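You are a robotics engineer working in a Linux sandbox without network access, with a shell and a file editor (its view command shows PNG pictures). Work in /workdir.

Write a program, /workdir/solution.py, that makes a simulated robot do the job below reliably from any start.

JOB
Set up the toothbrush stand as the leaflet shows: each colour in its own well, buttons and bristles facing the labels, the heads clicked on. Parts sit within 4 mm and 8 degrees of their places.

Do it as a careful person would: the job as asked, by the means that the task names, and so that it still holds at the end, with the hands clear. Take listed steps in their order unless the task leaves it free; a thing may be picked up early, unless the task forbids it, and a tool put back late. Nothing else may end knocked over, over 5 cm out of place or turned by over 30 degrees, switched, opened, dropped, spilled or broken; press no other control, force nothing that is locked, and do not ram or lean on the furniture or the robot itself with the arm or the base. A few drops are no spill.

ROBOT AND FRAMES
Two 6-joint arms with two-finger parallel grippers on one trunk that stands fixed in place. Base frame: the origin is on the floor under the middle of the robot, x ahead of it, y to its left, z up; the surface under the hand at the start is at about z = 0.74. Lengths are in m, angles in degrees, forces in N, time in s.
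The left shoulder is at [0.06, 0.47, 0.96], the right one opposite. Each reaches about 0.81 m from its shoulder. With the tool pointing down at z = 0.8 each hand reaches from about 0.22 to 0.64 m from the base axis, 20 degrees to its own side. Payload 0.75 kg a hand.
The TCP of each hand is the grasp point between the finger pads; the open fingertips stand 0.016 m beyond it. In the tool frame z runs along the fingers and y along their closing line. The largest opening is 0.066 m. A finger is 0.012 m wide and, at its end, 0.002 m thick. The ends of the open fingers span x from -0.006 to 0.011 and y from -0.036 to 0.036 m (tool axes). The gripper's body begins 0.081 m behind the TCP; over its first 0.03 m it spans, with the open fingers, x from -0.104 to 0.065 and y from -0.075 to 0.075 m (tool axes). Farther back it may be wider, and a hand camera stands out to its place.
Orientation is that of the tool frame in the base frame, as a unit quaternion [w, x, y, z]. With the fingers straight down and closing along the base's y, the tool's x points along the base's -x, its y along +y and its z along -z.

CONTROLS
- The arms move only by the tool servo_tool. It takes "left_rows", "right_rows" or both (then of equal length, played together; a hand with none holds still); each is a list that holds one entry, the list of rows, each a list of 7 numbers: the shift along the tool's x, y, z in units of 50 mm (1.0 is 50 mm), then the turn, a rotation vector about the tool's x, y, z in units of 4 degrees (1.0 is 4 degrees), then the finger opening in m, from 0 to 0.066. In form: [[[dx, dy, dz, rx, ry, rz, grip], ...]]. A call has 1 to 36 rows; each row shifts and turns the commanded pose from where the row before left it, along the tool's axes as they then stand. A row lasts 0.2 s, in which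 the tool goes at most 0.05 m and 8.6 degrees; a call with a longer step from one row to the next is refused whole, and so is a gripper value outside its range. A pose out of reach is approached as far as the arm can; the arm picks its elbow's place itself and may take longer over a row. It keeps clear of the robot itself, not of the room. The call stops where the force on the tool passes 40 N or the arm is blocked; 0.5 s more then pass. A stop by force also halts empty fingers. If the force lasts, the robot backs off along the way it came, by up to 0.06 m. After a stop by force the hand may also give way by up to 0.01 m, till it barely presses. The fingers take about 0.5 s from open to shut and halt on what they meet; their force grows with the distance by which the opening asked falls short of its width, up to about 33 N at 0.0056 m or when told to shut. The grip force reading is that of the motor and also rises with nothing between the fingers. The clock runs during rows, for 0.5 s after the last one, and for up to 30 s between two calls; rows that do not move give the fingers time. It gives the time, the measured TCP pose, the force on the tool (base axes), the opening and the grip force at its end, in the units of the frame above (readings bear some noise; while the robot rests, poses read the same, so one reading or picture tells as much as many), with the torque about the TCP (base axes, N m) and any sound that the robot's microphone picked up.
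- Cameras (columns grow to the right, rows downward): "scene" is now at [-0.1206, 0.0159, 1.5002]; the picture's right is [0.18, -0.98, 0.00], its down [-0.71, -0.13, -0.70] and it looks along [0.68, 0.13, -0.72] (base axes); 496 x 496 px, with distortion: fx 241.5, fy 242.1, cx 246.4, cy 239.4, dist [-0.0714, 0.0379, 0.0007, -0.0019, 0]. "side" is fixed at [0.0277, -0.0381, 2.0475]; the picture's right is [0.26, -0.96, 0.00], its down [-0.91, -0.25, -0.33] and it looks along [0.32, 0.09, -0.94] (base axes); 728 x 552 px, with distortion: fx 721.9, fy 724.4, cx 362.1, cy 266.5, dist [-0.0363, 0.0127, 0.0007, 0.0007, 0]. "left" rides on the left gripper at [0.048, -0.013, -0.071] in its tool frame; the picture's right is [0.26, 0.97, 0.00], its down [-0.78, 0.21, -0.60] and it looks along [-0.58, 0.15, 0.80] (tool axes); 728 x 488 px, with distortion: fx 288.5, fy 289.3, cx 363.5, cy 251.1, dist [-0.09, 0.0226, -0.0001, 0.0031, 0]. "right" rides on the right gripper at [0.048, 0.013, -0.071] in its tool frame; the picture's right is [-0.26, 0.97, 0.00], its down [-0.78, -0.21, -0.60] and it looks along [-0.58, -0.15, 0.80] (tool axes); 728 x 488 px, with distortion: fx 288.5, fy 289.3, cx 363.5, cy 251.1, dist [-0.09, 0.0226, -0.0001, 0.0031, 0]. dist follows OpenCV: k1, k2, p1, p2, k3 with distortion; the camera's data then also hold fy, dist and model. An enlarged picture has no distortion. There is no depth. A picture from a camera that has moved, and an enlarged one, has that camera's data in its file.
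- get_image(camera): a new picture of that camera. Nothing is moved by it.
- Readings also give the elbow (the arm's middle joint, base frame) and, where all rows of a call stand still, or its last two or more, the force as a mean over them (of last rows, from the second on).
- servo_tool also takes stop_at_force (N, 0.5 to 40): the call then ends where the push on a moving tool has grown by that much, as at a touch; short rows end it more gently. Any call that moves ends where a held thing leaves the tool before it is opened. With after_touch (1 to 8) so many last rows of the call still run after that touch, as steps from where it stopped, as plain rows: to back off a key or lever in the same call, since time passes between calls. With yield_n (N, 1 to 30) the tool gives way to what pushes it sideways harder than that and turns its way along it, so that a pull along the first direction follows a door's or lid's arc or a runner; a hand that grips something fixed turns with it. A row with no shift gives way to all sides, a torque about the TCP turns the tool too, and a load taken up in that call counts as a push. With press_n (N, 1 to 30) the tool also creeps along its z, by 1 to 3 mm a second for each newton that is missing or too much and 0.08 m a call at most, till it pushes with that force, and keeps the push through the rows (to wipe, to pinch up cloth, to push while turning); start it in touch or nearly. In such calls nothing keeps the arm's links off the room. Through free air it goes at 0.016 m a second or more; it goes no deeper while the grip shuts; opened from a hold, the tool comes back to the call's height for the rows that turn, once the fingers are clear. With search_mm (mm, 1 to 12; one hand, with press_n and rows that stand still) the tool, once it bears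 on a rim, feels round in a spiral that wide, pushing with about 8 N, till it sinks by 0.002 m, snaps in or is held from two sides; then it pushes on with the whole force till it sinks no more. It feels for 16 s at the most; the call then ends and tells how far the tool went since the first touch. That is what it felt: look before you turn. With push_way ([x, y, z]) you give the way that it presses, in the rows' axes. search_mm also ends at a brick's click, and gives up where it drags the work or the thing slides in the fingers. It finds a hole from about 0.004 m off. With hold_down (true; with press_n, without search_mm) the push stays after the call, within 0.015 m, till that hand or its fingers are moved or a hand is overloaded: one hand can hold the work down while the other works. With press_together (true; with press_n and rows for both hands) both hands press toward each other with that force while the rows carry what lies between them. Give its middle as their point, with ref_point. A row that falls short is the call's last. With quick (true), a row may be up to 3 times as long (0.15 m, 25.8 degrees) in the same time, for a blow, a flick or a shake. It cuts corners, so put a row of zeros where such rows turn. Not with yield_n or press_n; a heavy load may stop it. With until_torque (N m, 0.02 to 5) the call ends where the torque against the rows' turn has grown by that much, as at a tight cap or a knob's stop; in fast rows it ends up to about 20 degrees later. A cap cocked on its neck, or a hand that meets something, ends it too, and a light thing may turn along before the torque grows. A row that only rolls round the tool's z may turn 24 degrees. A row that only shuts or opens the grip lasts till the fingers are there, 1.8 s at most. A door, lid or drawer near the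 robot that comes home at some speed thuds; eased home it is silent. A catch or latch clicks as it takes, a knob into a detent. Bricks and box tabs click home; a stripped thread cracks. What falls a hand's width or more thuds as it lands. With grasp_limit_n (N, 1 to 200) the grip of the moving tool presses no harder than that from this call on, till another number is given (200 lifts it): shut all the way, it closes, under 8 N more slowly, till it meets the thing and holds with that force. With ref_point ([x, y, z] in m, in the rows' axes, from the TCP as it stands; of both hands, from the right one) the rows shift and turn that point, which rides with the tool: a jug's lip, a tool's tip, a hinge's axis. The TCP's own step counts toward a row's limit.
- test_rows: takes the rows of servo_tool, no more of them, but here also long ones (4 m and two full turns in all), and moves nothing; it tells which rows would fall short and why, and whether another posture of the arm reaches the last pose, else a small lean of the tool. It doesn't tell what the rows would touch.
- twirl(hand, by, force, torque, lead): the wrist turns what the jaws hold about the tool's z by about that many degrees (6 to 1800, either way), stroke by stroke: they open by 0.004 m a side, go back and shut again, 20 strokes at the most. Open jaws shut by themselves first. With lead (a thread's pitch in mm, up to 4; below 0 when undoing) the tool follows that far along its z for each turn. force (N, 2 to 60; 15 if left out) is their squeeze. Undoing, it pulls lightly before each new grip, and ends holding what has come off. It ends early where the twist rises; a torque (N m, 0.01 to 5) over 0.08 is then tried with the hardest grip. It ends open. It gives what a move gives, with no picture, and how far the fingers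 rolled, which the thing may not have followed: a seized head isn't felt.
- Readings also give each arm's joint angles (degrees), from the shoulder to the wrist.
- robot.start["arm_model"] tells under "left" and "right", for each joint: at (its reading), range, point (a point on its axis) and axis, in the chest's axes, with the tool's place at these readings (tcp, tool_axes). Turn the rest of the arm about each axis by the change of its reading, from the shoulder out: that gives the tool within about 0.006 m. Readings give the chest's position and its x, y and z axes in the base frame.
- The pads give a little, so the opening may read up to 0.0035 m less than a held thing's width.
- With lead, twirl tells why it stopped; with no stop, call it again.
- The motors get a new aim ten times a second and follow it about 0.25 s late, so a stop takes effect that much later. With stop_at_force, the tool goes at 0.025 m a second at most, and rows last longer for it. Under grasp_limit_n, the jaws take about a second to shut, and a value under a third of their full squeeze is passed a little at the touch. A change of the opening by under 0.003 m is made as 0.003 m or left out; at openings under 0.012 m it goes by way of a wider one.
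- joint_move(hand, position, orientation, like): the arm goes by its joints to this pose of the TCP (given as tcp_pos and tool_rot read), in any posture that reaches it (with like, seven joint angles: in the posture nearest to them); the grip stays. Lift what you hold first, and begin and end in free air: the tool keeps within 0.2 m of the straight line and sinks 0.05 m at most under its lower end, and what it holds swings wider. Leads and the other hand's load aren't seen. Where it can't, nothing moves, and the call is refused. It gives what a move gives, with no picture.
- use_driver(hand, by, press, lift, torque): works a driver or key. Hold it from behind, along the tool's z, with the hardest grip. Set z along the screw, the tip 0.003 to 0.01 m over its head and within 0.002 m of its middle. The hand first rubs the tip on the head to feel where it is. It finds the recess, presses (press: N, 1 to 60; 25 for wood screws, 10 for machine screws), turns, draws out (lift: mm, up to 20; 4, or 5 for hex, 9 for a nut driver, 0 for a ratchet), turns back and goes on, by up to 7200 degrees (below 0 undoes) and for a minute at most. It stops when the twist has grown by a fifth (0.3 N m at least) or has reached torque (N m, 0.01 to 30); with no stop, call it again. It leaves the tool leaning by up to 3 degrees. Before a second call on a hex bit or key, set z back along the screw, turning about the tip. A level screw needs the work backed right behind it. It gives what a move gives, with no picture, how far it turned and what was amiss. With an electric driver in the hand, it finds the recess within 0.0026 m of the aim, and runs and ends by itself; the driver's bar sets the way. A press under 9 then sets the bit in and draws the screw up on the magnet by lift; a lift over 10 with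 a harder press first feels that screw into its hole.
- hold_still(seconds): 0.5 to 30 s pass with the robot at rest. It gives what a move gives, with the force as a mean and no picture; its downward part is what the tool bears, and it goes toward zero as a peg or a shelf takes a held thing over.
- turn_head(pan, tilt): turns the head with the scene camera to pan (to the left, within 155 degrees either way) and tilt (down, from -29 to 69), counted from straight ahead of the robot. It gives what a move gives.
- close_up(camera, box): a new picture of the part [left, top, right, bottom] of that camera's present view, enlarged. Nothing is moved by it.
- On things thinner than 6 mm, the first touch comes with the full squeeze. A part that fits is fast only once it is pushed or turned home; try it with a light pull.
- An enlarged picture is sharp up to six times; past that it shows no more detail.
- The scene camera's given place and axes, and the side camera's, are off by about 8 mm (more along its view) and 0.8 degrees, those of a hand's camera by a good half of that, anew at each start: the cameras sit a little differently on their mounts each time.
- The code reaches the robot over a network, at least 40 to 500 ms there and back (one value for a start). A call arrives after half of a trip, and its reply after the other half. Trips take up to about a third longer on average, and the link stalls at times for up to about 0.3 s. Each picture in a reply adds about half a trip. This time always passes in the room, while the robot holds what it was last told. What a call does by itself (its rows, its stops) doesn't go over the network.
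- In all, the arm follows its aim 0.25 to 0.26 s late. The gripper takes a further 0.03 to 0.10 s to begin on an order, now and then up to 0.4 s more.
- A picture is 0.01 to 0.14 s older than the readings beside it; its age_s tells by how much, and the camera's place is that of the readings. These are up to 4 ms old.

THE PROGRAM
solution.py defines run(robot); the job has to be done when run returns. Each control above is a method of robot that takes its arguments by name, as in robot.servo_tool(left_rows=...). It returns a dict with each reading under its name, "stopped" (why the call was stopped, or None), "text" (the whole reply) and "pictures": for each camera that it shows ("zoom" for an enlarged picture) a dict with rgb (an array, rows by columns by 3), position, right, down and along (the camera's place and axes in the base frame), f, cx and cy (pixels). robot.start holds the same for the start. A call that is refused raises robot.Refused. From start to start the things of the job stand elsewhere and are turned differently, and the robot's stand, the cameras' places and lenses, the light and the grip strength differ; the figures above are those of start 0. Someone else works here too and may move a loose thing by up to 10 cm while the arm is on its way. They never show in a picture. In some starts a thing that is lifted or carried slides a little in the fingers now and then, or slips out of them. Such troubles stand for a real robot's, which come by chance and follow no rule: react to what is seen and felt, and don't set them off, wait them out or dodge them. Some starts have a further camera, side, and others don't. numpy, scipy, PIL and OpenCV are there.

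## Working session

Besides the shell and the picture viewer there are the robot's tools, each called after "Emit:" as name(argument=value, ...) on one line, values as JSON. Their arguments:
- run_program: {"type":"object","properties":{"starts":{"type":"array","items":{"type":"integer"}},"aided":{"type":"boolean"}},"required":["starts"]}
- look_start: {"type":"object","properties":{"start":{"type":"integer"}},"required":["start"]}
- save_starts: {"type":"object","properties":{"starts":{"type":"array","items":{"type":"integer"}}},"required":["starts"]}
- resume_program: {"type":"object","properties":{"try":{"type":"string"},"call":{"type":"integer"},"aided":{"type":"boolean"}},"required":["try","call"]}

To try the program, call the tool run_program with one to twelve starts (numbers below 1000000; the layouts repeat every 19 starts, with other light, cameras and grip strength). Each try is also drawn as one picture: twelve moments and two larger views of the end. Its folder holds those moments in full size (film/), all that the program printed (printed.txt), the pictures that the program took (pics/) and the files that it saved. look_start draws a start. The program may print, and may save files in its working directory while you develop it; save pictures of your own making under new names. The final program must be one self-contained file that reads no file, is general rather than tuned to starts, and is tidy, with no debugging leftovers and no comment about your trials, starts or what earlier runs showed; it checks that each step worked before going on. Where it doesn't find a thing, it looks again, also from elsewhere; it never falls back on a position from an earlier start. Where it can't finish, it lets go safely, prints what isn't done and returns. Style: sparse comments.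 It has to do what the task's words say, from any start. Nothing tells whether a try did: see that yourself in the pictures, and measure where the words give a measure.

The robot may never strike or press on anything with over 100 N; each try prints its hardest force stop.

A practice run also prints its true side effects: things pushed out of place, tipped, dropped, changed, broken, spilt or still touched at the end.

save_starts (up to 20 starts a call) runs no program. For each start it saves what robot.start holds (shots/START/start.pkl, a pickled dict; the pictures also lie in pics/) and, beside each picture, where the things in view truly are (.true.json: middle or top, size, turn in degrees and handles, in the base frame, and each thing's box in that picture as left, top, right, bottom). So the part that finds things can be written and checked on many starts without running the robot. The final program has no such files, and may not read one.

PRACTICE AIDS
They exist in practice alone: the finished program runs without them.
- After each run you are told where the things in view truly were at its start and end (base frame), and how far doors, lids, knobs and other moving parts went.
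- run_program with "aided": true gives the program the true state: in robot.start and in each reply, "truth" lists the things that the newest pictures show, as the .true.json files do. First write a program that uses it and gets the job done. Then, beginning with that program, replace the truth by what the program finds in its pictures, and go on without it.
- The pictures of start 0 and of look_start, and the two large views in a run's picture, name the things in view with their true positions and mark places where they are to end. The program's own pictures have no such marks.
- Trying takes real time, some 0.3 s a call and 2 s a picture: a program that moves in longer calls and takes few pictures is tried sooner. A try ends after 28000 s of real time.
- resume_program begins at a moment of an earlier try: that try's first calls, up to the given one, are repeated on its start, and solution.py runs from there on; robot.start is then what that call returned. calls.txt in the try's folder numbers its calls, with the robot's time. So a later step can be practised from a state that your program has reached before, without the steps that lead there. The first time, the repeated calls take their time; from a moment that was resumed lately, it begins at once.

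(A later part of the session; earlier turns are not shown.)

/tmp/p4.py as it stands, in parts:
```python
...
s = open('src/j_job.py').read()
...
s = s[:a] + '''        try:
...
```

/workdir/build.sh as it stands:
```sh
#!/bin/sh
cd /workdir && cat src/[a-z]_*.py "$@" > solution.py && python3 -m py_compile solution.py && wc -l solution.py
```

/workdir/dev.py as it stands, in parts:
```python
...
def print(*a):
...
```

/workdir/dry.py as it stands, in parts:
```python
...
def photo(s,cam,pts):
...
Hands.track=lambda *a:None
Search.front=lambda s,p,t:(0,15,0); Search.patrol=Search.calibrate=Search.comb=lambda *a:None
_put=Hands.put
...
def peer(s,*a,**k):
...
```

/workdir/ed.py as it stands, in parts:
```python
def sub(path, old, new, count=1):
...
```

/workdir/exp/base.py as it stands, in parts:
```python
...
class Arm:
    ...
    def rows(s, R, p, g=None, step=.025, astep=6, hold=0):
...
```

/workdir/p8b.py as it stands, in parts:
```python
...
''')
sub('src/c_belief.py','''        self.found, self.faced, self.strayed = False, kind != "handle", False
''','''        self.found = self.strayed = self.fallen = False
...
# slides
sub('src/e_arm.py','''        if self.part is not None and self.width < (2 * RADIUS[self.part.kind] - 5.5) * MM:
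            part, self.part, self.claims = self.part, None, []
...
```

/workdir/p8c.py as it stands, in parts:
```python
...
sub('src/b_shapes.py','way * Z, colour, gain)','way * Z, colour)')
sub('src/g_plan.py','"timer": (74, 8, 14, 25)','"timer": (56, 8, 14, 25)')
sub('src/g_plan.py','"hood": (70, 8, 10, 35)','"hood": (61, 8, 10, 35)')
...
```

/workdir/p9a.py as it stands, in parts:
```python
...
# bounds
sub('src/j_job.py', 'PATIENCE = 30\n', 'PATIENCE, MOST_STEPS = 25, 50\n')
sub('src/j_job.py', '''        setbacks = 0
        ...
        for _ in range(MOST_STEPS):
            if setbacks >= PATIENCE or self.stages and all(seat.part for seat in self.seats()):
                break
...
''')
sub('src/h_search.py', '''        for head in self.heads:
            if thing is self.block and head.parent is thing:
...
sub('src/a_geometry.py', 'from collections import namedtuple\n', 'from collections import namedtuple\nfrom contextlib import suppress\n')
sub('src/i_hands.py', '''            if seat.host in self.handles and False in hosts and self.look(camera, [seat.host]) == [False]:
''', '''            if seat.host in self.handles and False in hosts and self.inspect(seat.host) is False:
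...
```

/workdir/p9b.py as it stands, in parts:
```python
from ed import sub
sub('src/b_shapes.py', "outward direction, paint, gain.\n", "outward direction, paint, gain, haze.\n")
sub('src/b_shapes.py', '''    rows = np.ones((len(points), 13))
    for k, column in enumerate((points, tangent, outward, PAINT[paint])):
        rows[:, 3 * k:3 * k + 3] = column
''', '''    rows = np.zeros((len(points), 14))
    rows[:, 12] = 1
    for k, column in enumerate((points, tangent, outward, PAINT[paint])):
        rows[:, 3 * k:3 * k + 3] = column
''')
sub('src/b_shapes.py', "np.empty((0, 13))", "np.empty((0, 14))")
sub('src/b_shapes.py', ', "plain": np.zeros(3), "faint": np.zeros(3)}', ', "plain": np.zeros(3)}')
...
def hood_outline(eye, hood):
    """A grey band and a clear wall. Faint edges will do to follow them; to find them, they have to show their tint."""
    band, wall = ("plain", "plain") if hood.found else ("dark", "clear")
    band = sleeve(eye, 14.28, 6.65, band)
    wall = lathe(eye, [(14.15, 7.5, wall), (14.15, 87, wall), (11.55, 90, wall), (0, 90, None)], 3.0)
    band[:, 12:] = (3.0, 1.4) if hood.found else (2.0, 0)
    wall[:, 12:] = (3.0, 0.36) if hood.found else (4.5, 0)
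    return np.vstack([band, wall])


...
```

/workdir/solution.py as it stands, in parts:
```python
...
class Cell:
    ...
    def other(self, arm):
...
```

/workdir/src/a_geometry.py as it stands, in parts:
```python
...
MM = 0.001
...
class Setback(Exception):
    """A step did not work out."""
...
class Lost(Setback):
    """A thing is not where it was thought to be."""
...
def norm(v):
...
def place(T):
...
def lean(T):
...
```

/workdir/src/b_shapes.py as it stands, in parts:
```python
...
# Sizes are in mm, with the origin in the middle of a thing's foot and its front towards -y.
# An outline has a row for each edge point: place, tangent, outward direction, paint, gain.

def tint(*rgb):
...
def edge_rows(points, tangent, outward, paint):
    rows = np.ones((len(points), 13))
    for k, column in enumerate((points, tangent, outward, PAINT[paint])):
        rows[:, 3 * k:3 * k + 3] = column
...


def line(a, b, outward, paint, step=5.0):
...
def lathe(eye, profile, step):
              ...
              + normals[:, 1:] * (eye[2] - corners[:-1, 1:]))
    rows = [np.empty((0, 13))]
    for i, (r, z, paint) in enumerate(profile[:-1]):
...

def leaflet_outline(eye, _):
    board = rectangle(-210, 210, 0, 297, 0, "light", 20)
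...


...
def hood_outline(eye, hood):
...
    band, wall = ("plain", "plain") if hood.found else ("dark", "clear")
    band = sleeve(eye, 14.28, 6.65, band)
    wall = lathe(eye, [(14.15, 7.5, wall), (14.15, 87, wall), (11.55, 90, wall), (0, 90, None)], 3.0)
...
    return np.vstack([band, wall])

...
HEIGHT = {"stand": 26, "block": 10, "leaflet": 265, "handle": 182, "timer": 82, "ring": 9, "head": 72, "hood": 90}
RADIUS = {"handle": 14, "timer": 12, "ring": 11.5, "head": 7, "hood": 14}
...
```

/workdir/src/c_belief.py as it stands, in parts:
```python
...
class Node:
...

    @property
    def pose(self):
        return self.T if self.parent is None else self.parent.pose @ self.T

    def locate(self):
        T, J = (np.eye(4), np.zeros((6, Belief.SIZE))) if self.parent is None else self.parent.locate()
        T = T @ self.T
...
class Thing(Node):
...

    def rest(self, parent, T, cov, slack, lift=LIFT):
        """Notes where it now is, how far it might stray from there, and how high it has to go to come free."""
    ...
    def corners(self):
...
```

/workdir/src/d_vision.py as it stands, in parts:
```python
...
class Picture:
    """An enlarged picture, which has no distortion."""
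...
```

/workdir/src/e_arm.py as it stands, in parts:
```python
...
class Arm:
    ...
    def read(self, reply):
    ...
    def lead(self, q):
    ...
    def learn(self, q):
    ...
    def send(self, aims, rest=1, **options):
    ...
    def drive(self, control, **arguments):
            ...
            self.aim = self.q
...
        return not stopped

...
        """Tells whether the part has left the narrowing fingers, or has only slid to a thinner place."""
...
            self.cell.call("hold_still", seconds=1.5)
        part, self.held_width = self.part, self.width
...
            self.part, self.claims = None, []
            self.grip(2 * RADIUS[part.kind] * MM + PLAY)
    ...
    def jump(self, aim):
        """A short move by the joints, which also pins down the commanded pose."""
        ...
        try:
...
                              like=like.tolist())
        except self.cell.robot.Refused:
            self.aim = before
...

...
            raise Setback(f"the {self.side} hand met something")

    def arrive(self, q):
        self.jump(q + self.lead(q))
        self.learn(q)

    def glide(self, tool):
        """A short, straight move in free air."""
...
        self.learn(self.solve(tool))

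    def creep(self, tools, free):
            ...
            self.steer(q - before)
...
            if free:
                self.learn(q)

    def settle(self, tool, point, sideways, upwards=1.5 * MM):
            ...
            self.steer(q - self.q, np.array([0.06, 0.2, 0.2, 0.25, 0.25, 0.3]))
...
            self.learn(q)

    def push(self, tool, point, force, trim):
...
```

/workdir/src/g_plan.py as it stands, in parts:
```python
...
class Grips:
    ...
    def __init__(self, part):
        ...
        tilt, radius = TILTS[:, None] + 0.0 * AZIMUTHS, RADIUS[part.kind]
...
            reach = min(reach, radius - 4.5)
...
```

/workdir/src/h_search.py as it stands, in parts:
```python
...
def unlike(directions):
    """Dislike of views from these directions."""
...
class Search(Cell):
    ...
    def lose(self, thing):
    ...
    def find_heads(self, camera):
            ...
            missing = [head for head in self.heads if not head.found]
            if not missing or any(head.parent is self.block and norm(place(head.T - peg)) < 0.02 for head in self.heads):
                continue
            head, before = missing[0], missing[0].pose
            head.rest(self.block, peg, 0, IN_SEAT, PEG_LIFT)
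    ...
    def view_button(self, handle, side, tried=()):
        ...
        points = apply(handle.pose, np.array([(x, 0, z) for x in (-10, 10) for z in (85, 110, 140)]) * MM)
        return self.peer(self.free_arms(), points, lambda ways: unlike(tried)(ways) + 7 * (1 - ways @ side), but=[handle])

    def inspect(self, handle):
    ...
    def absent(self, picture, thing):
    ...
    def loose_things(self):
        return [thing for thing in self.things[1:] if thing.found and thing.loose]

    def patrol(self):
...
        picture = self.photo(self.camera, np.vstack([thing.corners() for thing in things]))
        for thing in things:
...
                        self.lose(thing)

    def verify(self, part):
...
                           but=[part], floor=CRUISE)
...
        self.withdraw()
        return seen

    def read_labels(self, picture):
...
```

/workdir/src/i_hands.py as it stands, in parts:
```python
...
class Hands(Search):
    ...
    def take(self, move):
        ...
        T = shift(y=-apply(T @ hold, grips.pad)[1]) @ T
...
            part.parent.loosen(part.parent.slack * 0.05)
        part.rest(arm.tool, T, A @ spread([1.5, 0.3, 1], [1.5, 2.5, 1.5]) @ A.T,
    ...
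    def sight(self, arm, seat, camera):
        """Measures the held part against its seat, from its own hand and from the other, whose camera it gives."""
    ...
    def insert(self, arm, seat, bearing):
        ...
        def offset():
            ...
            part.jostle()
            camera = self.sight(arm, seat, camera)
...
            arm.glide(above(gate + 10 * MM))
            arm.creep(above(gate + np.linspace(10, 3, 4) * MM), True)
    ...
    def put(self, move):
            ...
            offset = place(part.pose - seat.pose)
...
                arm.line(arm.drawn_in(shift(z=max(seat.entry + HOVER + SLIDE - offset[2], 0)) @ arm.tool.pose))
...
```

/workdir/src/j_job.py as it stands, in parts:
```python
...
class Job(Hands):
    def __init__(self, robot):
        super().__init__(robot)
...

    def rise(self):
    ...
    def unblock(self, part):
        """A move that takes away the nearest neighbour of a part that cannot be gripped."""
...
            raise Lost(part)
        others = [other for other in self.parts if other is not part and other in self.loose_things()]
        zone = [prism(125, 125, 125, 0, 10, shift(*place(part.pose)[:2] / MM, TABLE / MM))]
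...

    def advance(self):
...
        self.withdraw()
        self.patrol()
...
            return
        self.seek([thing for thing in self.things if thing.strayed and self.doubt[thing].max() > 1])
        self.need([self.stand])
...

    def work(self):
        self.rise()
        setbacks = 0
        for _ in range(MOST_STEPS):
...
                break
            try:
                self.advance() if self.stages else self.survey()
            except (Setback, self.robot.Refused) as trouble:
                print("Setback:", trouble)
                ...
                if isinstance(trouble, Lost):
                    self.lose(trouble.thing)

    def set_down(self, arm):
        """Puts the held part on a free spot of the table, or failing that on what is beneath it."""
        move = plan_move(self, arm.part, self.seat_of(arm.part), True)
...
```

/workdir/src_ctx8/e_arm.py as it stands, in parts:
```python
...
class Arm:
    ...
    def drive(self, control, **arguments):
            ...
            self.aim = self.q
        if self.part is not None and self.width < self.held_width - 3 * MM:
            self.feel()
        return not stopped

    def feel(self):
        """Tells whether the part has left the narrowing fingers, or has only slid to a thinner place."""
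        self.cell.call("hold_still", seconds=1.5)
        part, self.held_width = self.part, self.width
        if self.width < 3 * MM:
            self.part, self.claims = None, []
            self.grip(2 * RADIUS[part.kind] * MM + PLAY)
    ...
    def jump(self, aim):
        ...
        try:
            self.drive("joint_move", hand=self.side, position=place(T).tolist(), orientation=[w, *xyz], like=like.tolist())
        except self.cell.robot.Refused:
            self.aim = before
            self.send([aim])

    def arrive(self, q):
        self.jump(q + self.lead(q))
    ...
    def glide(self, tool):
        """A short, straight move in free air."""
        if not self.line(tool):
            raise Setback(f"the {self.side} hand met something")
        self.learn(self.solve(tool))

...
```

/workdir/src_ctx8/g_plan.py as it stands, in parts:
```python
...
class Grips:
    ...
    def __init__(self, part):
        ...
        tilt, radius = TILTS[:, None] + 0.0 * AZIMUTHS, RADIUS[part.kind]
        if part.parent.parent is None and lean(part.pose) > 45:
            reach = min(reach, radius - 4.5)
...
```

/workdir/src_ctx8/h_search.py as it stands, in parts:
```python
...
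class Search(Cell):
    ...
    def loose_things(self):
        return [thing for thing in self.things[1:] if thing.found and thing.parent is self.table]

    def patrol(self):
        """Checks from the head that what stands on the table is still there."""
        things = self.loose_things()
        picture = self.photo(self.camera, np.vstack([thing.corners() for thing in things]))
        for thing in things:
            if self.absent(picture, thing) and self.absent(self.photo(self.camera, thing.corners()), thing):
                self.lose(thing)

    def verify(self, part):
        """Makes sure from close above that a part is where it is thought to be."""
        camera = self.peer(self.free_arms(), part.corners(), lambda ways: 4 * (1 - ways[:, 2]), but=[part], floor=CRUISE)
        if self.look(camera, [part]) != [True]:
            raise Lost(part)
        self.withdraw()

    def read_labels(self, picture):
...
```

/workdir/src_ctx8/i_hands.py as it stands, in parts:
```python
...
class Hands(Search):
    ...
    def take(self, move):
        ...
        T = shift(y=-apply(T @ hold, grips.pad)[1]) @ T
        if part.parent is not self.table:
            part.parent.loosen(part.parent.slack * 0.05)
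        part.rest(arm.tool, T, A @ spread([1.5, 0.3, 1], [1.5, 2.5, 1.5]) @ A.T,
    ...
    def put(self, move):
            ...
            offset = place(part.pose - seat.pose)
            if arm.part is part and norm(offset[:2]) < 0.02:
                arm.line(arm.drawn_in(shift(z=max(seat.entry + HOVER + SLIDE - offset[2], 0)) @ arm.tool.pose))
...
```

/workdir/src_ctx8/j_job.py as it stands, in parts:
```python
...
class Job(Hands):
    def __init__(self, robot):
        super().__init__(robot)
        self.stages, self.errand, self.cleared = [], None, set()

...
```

```bash
cd /workdir; cp src_ctx8/d_vision.py src/d_vision.py; cat > p9c.py <<'EOF'
from ed import sub
sub('src/b_shapes.py', "outward direction, paint, gain, haze.\n", "outward direction, paint, gain.\n")
sub('src/b_shapes.py', '''    rows = np.zeros((len(points), 14))
    rows[:, 12] = 1
''', '''    rows = np.ones((len(points), 13))
''')
sub('src/b_shapes.py', "np.empty((0, 14))", "np.empty((0, 13))")
sub('src/b_shapes.py', '''    """A grey band and a clear wall. Faint edges will do to follow them; to find them, they have to show their tint."""
''', '''    """A grey band and a clear wall. To be found they have to show their tint; on the bare table they are faint."""
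''')
sub('src/b_shapes.py', '''    band[:, 12:] = (3.0, 1.4) if hood.found else (2.0, 0)
    wall[:, 12:] = (3.0, 0.36) if hood.found else (4.5, 0)
''', '''    band[:, 12], wall[:, 12] = (2.0, 4.5) if not hood.found else (2.5, 2.5) if hood.loose else (1.3, 1.3)
''')
sub('src/c_belief.py', '''    def rest(self, parent''', '''    @property
    def loose(self):
        """Whether it is on the table."""
        return self.parent.parent is None

    def rest(self, parent''')
sub('src/g_plan.py', "if part.parent.parent is None and lean(part.pose) > 45:", "if part.loose and lean(part.pose) > 45:")
sub('src/h_search.py', "if thing.found and thing.parent is self.table]", "if thing.found and thing.loose]")
sub('src/i_hands.py', "        if part.parent is not self.table:\n", "        if not part.loose:\n")
# the robot's own word on a lost part
sub('src/e_arm.py', '''        if self.part is not None and self.width < self.held_width - 3 * MM:
            self.feel()
        return not stopped

    def feel(self):
        """Tells whether the part has left the narrowing fingers, or has only slid to a thinner place."""
        self.cell.call("hold_still", seconds=1.5)
        part, self.held_width = self.part, self.width
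        if self.width < 3 * MM:
''', '''        gone = "left the tool" in (stopped or "")
        if self.part is not None and (gone or self.width < self.held_width - 3 * MM):
            self.feel(gone)
        return not stopped

    def feel(self, gone):
        """Tells whether the part has left the narrowing fingers, or has only slid to a thinner place."""
        if not gone:
            self.cell.call("hold_still", seconds=1.5)
        part, self.held_width = self.part, self.width
        if gone or self.width < THINNEST[part.kind] * MM - 3.5 * MM:
''')
sub('src/b_shapes.py', '''"head": 7, "hood": 14}
''', '''"head": 7, "hood": 14}
THINNEST = {"handle": 7, "timer": 22, "ring": 19, "head": 6.5, "hood": 24}
''')
# force stops end a close move
sub('src/e_arm.py', '''        try:
            self.drive("joint_move", hand=self.side, position=place(T).tolist(), orientation=[w, *xyz], like=like.tolist())
        except self.cell.robot.Refused:
            self.aim = before
            self.send([aim])
''', '''        try:
            return self.drive("joint_move", hand=self.side, position=place(T).tolist(), orientation=[w, *xyz],
                              like=like.tolist())
        except self.cell.robot.Refused:
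            self.aim = before
            return self.send([aim])

    def expect(self, free):
        if not free:
            raise Setback(f"the {self.side} hand met something")
''')
sub('src/e_arm.py', '''        if not self.line(tool):
            raise Setback(f"the {self.side} hand met something")
''', '''        self.expect(self.line(tool))
''')
sub('src/e_arm.py', '''            self.jump(q + self.lead(q))
            if free:
''', '''            self.expect(self.jump(q + self.lead(q)))
            if free:
''')
sub('src/e_arm.py', '''            self.send([q + self.lead(q)])
            self.learn(q)
''', '''            self.expect(self.send([q + self.lead(q)]))
            self.learn(q)
''')
sub('src/i_hands.py', '''            camera = self.sight(arm, seat, camera)
''', '''            camera = self.sight(arm, seat, camera)
            if gate != seat.entry and norm(offset()[:2]) > 11 * MM:
                raise Setback(f"the {part.name} has come down beside its seat")
''')
sub('src/i_hands.py', "if arm.part is part and norm(offset[:2]) < 0.02:", "if arm.part is part and norm(offset[:2]) < 0.04:")
# the seated parts are checked as well
sub('src/h_search.py', '''        """Checks from the head that what stands on the table is still there."""
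        things = self.loose_things()
        picture = self.photo(self.camera, np.vstack([thing.corners() for thing in things]))
        for thing in things:
            if self.absent(picture, thing) and self.absent(self.photo(self.camera, thing.corners()), thing):
                self.lose(thing)

    def verify(self, part):
        """Makes sure from close above that a part is where it is thought to be."""
        camera = self.peer(self.free_arms(), part.corners(), lambda ways: 4 * (1 - ways[:, 2]), but=[part], floor=CRUISE)
        if self.look(camera, [part]) != [True]:
            raise Lost(part)
        self.withdraw()
''', '''        """Checks from the head that what stands on the table and in the wells is still there."""
        things = self.loose_things() + [part for part in self.parts if part.parent is self.stand]
        picture = self.photo(self.camera, np.vstack([thing.corners() for thing in things]))
        for thing in things:
            if thing.known and self.absent(picture, thing):
                if self.absent(self.photo(self.camera, thing.corners()), thing):
                    if thing.loose or self.verify(thing) is False:
                        self.lose(thing)

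    def verify(self, part):
        """Measures a part from close by."""
        camera = self.peer(self.free_arms(), part.corners(), lambda ways: 4 * part.loose * (1 - ways[:, 2]),
                           but=[part], floor=CRUISE)
        seen = self.look(camera, [part])[0]
        self.withdraw()
        return seen
''')
sub('src/j_job.py', '''        self.verify(part)
''', '''        if not self.verify(part):
            raise Lost(part)
''')
sub('src/j_job.py', '''    def advance(self):
        self.withdraw()
        self.patrol()
''', '''    def advance(self):
        """Checks how things stand, and makes the next move if one is left."""
        self.withdraw()
        self.patrol()
        self.over = all(seat.part for seat in self.seats())
        if self.over:
            return
''')
sub('src/j_job.py', "if setbacks >= PATIENCE or self.stages and all(seat.part for seat in self.seats()):", "if self.over or setbacks >= PATIENCE:")
sub('src/j_job.py', "self.stages, self.errand, self.cleared = [], None, set()", "self.stages, self.errand, self.cleared, self.over = [], None, set(), False")
EOF
python3 p9c.py; ./build.sh dev.py
cat > hc7.py <<'EOF'
# on-table hoods: scene patrol quality and finding, with the new outline
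exec(open('st.py').read())
import os
Q=[]
for run in sorted(os.path.basename(d) for d in glob.glob('runs/029_start*')):
    pf=picture_files(run); pc=picture_calls(run); sts=sorted(glob.glob(f'runs/{run}/state*.pkl')); out=[]
    for st in (sts[0],sts[-4],sts[-1]):
        c=load(st); n=int(st[-8:-4]); k=min(i for i,v in enumerate(pc) if v>n)
        for a in c.arms: a.q=a.home
        p=Picture(c.camera,picture_data(pf[k]))
        for t in c.hoods+c.handles+[c.timer]:
            if t.found and (t.kind=='hood' and t.loose or t.parent is c.stand):
                f=[c.fit(p,t,t.slack*s)[0] for s in (.03,.3)]; out.append(f'{t.kind[:2]}{max(x.quality for x in f)*100:.0f}'+('' if len(f[0].rows)>=20 else '-'))
        out.append('|')
    print(run[4:],' '.join(out),flush=True)
EOF
sed -i "s/runs\/02\[67\]_start/runs\/02[679]_start/" hf.py
export OMP_NUM_THREADS=1; python3 hc7.py > /tmp/a.txt 2>&1 & python3 hf.py > /tmp/b.txt 2>&1; wait; cat /tmp/a.txt /tmp/b.txt
```

```text
2253 solution.py
start69 ho81 ho78 ho84 | ho78 ho85 ho80 ha93 ha90 ha93 ti67 | ho92 ha90 ha93 ha96 ti82 |
start70 ho78 ho84 ho90 | ho83 ho91 ho86 ha93 ha91 ha92 ti82 | ho87 ha99 ha97 ha96 ti78 |
start71 ho76 ho90 ho78 | ho75 ho93 ho74 ha94 ha93 ha93 ti60 | ho87 ha18 ha92 ha93 ti76 |
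start72 ho88 ho86 ho85 | ho81 ho85 ho87 ha97 ha95 ha96 ti71 | ho89 ha98 ha96 ha95 ti74 |
start73 ho87 ho75 ho78 | ho88 ho87 ho90 ha95 ha88 ha97 ti74 | ho84 ha96 ha88 ha91 ti72 |
start74 ho90 ho80 ho70 | ho85 ho88 ho94 ha97 ha75 ha33 ti0- | ho90 ha93 ha52 ha40 ti0- |
start75 ho71 ho68 ho64 | ho81 ho73 ho59 ha98 ha95 ha94 ti74 | ho75 ha96 ha95 ha96 ti78 |
start76 ho81 ho87 ho77 | ho89 ho79 ho89 ha97 ha93 ha93 ti72 | ho83 ha96 ha91 ha95 ti74 |
start77 ho87 ho76 ho79 | ho87 ho83 ho94 ha98 ha97 ha96 ti70 | ho81 ha98 ha97 ha96 ti72 |
start78 ho90 ho90 ho77 | ho86 ho88 ho82 ha93 ha92 ha90 ti72 | ho84 ha90 ha91 ha90 ti79 |
start79 ho81 ho87 ho82 | ho82 ho92 ho74 ha96 ha89 ha95 ti83 | ho84 ha94 ha94 ha95 ti83 |
start80 ho81 ho88 ho92 | ho75 ho69 ho92 ha92 ha91 ha94 ti66 | ho78 ha95 ha94 ha94 ti64 |
start16 new   2  1  1 [.47 .50 .56|0.24]
start2 new   2  2  1 [.52 .56 .67|0.36]
start3 new   2  1  1 [.56 .60 .61|0.33]
start8 new   2  3  2 [.56 .57 .64|0.32]
start39 new   1  0  3 [.63 .63 .66|0.39]
start42 new   1  1  1 [.55 .59 .61|0.48]
start43 new   2  3  2 [.48 .62 .63|0.33]
start44 new   4  4  - [.32 .53 .62|0.30]
start45 new   1  2  0 [.54 .57 .59|0.28]
start47 new   1  1  - [.00 .48 .55|0.24]
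start48 new   2  1  1 [.53 .56 .59|0.38]
start49 new   2  2  1 [.55 .57 .58|0.34]
start50 new   2  2  - [.40 .61 .61|0.45]
start51 new   2  1  0 [.57 .61 .63|0.26]
start52 new   2  1  1 [.56 .59 .60|0.35]
start53 new   1  1  2 [.58 .63 .63|0.31]
start69 new   1  2  - [.32 .59 .61|0.33]
start70 new   2  2  2 [.58 .61 .66|0.23]
start71 new   1  1  - [.00 .57 .63|0.31]
start72 new   1  1  1 [.61 .64 .67|0.30]
start73 new   2  0  1 [.52 .53 .58|0.29]
start74 new   3  3  4 [.57 .60 .60|0.35]
start75 new   1  0  1 [.51 .54 .56|0.31]
start76 new   3  1  2 [.57 .58 .65|0.38]
start77 new   1  1  1 [.58 .70 .70|0.39]
start78 new   1  3  1 [.54 .58 .68|0.36]
start79 new   1  1  3 [.51 .54 .56|0.35]
start80 new   1  1  1 [.54 .63 .64|0.39]
```

```bash
cd /workdir; cat > p9d.py <<'EOF'
from ed import sub
sub('src/h_search.py', '''    def patrol(self):
        """Checks from the head that what stands on the table and in the wells is still there."""
        things = self.loose_things() + [part for part in self.parts if part.parent is self.stand]
''', '''    def patrol(self, things):
        """Checks from the head that these things are still there; in a well, where they hide each other, also by hand."""
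        self.withdraw()
''')
sub('src/j_job.py', '''        """Checks how things stand, and makes the next move if one is left."""
        self.withdraw()
        self.patrol()
        self.over = all(seat.part for seat in self.seats())
        if self.over:
            return
''', '''        self.patrol(self.loose_things())
''')
sub('src/j_job.py', '''    def work(self):
        self.rise()
        setbacks = 0
        for _ in range(MOST_STEPS):
            if self.over or setbacks >= PATIENCE:
                break
            try:
                self.advance() if self.stages else self.survey()
''', '''    def complete(self):
        return bool(self.stages) and all(seat.part for seat in self.seats())

    def work(self):
        self.rise()
        setbacks = 0
        for _ in range(MOST_STEPS):
            try:
                self.advance() if self.stages else self.survey()
                if self.complete():
                    self.patrol([self.stand, self.timer, *self.handles])
''')
sub('src/j_job.py', '''                    self.lose(trouble.thing)
''', '''                    self.lose(trouble.thing)
            if self.complete() or setbacks >= PATIENCE:
                break
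''')
sub('src/j_job.py', "self.stages, self.errand, self.cleared, self.over = [], None, set(), False", "self.stages, self.errand, self.cleared = [], None, set()")
sub('dry.py', "Search.patrol=Search.calibrate=Search.comb=lambda *a:None", "Search.calibrate=Search.comb=lambda *a:None; Search.patrol=lambda s,t:s.withdraw()")
EOF
python3 p9d.py; ./build.sh dev.py; export OMP_NUM_THREADS=1; python3 dry.py 9 10 11 12 13 > /tmp/a.txt 2>&1 & python3 dry.py 14 15 16 17 18 > /tmp/b.txt 2>&1; wait; cat /tmp/a.txt /tmp/b.txt | cut -c1-330 | grep -v "not in truth"
for d in runs/029_start*; do echo $d $(grep -c 'line' $d/log.txt) $(awk '/^TAKE/{if(n>1)printf "%s:%d ",k,n; k=$2 ($3=="handle"||$3=="ring"?$3:""); n=0; if ($2=="hood" && $0 !~ /RELAY/) n=-1} /^       settle/{n++} END{}' $d/log.txt); done
```

```text
2253 solution.py
Done.
9 time l t20 c0|hood l t40 c5 via[ 0.28 -0.18]|hand l t20 c0|hand l t15 c0|hand l t15 c0|ring l t25 c0|ring l t15 c0|ring l t15 c0|head r t25 c6 via[0.28 0.06]|head l t30 c0|head r t30 c6 via[0.28 0.1 ]|head l t35 c0|head r t25 c6 via[0.28 0.1 ]|head l t35 c0|hood l t40 c0|hood l t25 c0|hood l t30 c0 {'calls': 577, 'pics': 151} 
Done.
10 time r t40 c1|hand l t20 c0|hand l t15 c0|hand l t20 c0|ring l t15 c0|ring l t15 c0|ring l t15 c0|head l t30 c0|head l t30 c0|head l t50 c2|hood l t35 c0|hood l t30 c0|hood l t45 c1 {'calls': 479, 'pics': 122} gap 10.8 cpu 23
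Done.
11 time l t25 c0|hand l t15 c0|hand l t20 c0|hand l t15 c0|ring l t10 c0|ring l t15 c0|ring l t15 c0|head l t30 c0|head r t50 c2|head r t35 c1|hood l t35 c0|hood l t30 c0|hood r t45 c0 {'calls': 475, 'pics': 120} gap 10.8 cpu 46
Done.
12 time l t20 c0|hand l t20 c0|hand l t15 c0|hand l t15 c0|ring l t15 c0|ring l t15 c0|ring l t15 c0|head l t55 c3|head l t30 c1|head r t20 c6 via[ 0.4 -0.3]|head r t50 c0|hood l t35 c0|hood l t50 c2|hood r t50 c1 {'calls': 505, 'pics': 130} gap 10.8 cpu 28
Done.
13 time l t30 c0|hand l t20 c0|hand l t15 c0|hand l t20 c0|ring l t15 c0|ring l t15 c0|ring l t25 c0|head l t25 c0|head l t25 c0|head l t30 c1|hood l t35 c0|hood l t30 c0|hood r t30 c5 via[ 0.44 -0.02]|hood l t30 c0 {'calls': 501, 'pics': 128} gap 10.6 cpu 36
Done.
14 time r t30 c0|hand l t15 c0|hand l t15 c0|hand l t15 c0|ring l t15 c0|ring r t45 c1|ring l t15 c0|head l t30 c6 via[0.52 0.46]|head l t35 c0|head r t40 c5|head r t40 c1|hood l t25 c0|hood l t30 c0|hood l t30 c0 {'calls': 495, 'pics': 125} gap 10.8 cpu 37
Done.
15 time r t45 c1|hand l t20 c0|hand l t25 c1|hand l t20 c0|ring l t15 c0|(right blind)|ring l t30 c0|ring l t10 c0|head l t25 c1|head l t30 c0|head l t30 c0|hood l t30 c0|hood r t30 c5 via[ 0.48 -0.02]|hood l t30 c0|hood r t25 c5 via[ 0.48 -0.06]|hood l t35 c0 {'calls': 529, 'pics': 137} gap 10.3 cpu 35
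Done.
16 time l t25 c1|hand l t20 c5 via[0.28 0.1 ]|hand r t20 c0|hand l t35 c5|hand l t55 c4|ring l t15 c5 via[0.36 0.06]|ring r t15 c0|ring l t50 c5|ring l t40 c1|head r t40 c3|head r t35 c3|head r t40 c4|hood r t35 c0|hood r t50 c2|hood l t50 c1 {'calls': 527, 'pics': 134} gap 9.9 cpu 25
Done.
17 time l t25 c0|hand l t15 c0|hand l t15 c0|hand l t15 c0|ring l t10 c0|ring l t15 c0|ring l t15 c0|head l t30 c0|head l t30 c0|head l t30 c0|hood l t25 c0|hood l t25 c0|hood l t40 c1 {'calls': 479, 'pics': 122} gap 10.8 cpu 52
Done.
18 time r t25 c0|hand l t15 c0|hand l t20 c0|hand l t15 c0|ring l t15 c0|ring l t15 c0|ring l t15 c0|head r t35 c2|head l t55 c4|head r t30 c1|hood l t30 c0|hood l t30 c0|hood l t25 c0 {'calls': 477, 'pics': 121} gap 10.8 cpu 45
runs/029_start69 52 greenhandle:2 pinkring:2 bluering:2 greenring:2
runs/029_start70 58 greenhandle:2 bluehandle:2 pinkring:2 bluering:2 greenring:2
runs/029_start71 61 pinkring:2 bluering:3 greenring:2 hood:2
runs/029_start72 50 pinkhandle:2 pinkring:2 bluering:2 greenring:2
runs/029_start73 67 timer:2 greenhandle:3 pinkring:2 bluering:2 greenring:2
runs/029_start74 47 greenhandle:2 bluering:2 pinkring:2 greenring:2
runs/029_start75 44 pinkring:2 bluering:2 greenring:2
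runs/029_start76 56 timer:3 pinkhandle:2 pinkring:2 bluering:2 greenring:2
runs/029_start77 53 timer:2 pinkhandle:2 pinkring:2 bluering:2 greenring:2
runs/029_start78 57 pinkring:2 bluering:2 greenring:2
runs/029_start79 49 pinkring:2 bluering:2 greenring:2
runs/029_start80 52 greenhandle:2 pinkhandle:2 bluering:2 pinkring:2 greenring:2
```

```bash
cd /workdir; ./build.sh; awk 'length>120{print FILENAME":"FNR": "length}' src/*.py; python3 -m pyflakes solution.py 2>&1 | head; python3 - <<'EOF'
import ast,re,collections
s=open('/workdir/solution.py').read(); t=ast.parse(s); words=collections.Counter(re.findall(r'[A-Za-z_]\w*',s))
for n in ast.walk(t):
    if isinstance(n,(ast.FunctionDef,ast.ClassDef)) and words[n.name]<2: print('unused def',n.name)
    if isinstance(n,ast.FunctionDef):
        names=collections.Counter(x.id for x in ast.walk(n) if isinstance(x,ast.Name) and isinstance(x.ctx,ast.Load))
        for a in n.args.args:
            if a.arg not in('self','_') and not names[a.arg]: print('unused arg',n.name,a.arg)
        for x in ast.walk(n):
            if isinstance(x,ast.Name) and isinstance(x.ctx,ast.Store) and x.id!='_' and not names[x.id]: print('unused local',n.name,x.id)
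for n in t.body:
    if isinstance(n,ast.Assign):
        for x in ast.walk(n.targets[0]):
            if isinstance(x,ast.Name) and words[x.id]<2: print('unused const',x.id)
st={x.attr for x in ast.walk(t) if isinstance(x,ast.Attribute) and isinstance(x.ctx,ast.Store)}; ld={x.attr for x in ast.walk(t) if isinstance(x,ast.Attribute) and isinstance(x.ctx,ast.Load)}
print('attrs never read',st-ld)
EOF
grep -n '#' solution.py | grep -v -- '-----'
```

```text
2093 solution.py
src/h_search.py:173: 121
src/h_search.py:210: 122
src/h_search.py:284: 122
python3.13: No module named pyflakes
unused arg leaflet_outline eye
attrs never read set()
195:# Sizes are in mm, with the origin in the middle of a thing's foot and its front towards -y.
196:# An outline has a row for each edge point: place, tangent, outward direction, paint, gain.
749:# The command has to lead a joint by its sag plus its friction; both grow with the torque that it bears.
1198:# For each kind: height of the grip (mm), reach of the fingertips past the axis (mm), squeeze (N), best tilt.
1223:        if part.kind == "head":  # its stem has eight flats, and rolls if it is held by a corner
1367:# For each kind: the step of the search (mm), the yaws to try, its paint, and points (mm) that show that paint.
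```

```bash
cd /workdir; cat > p9e.py <<'EOF'
from ed import sub
sub('src/h_search.py', '''            if not missing or any(head.parent is self.block and norm(place(head.T - peg)) < 0.02 for head in self.heads):
                continue
''', '''            taken = any(head.parent is self.block and norm(place(head.T - peg)) < 0.02 for head in self.heads)
            if taken or not missing:
                continue
''')
sub('src/h_search.py', '''        return self.peer(self.free_arms(), points, lambda ways: unlike(tried)(ways) + 7 * (1 - ways @ side), but=[handle])
''', '''        stale = unlike(tried)
        return self.peer(self.free_arms(), points, lambda ways: stale(ways) + 7 * (1 - ways @ side), but=[handle])
''')
sub('src/h_search.py', '"""Checks from the head that these things are still there; in a well, where they hide each other, also by hand."""', '"""Checks from the head that these things are still there, and by hand where they may hide each other."""')
sub('src/b_shapes.py', 'def leaflet_outline(eye, _):', 'def leaflet_outline(*_):')
EOF
python3 p9e.py; ./build.sh; awk 'length>120' solution.py; mkdir -p finals; cp solution.py finals/v1.py
```

```text
2095 solution.py
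```

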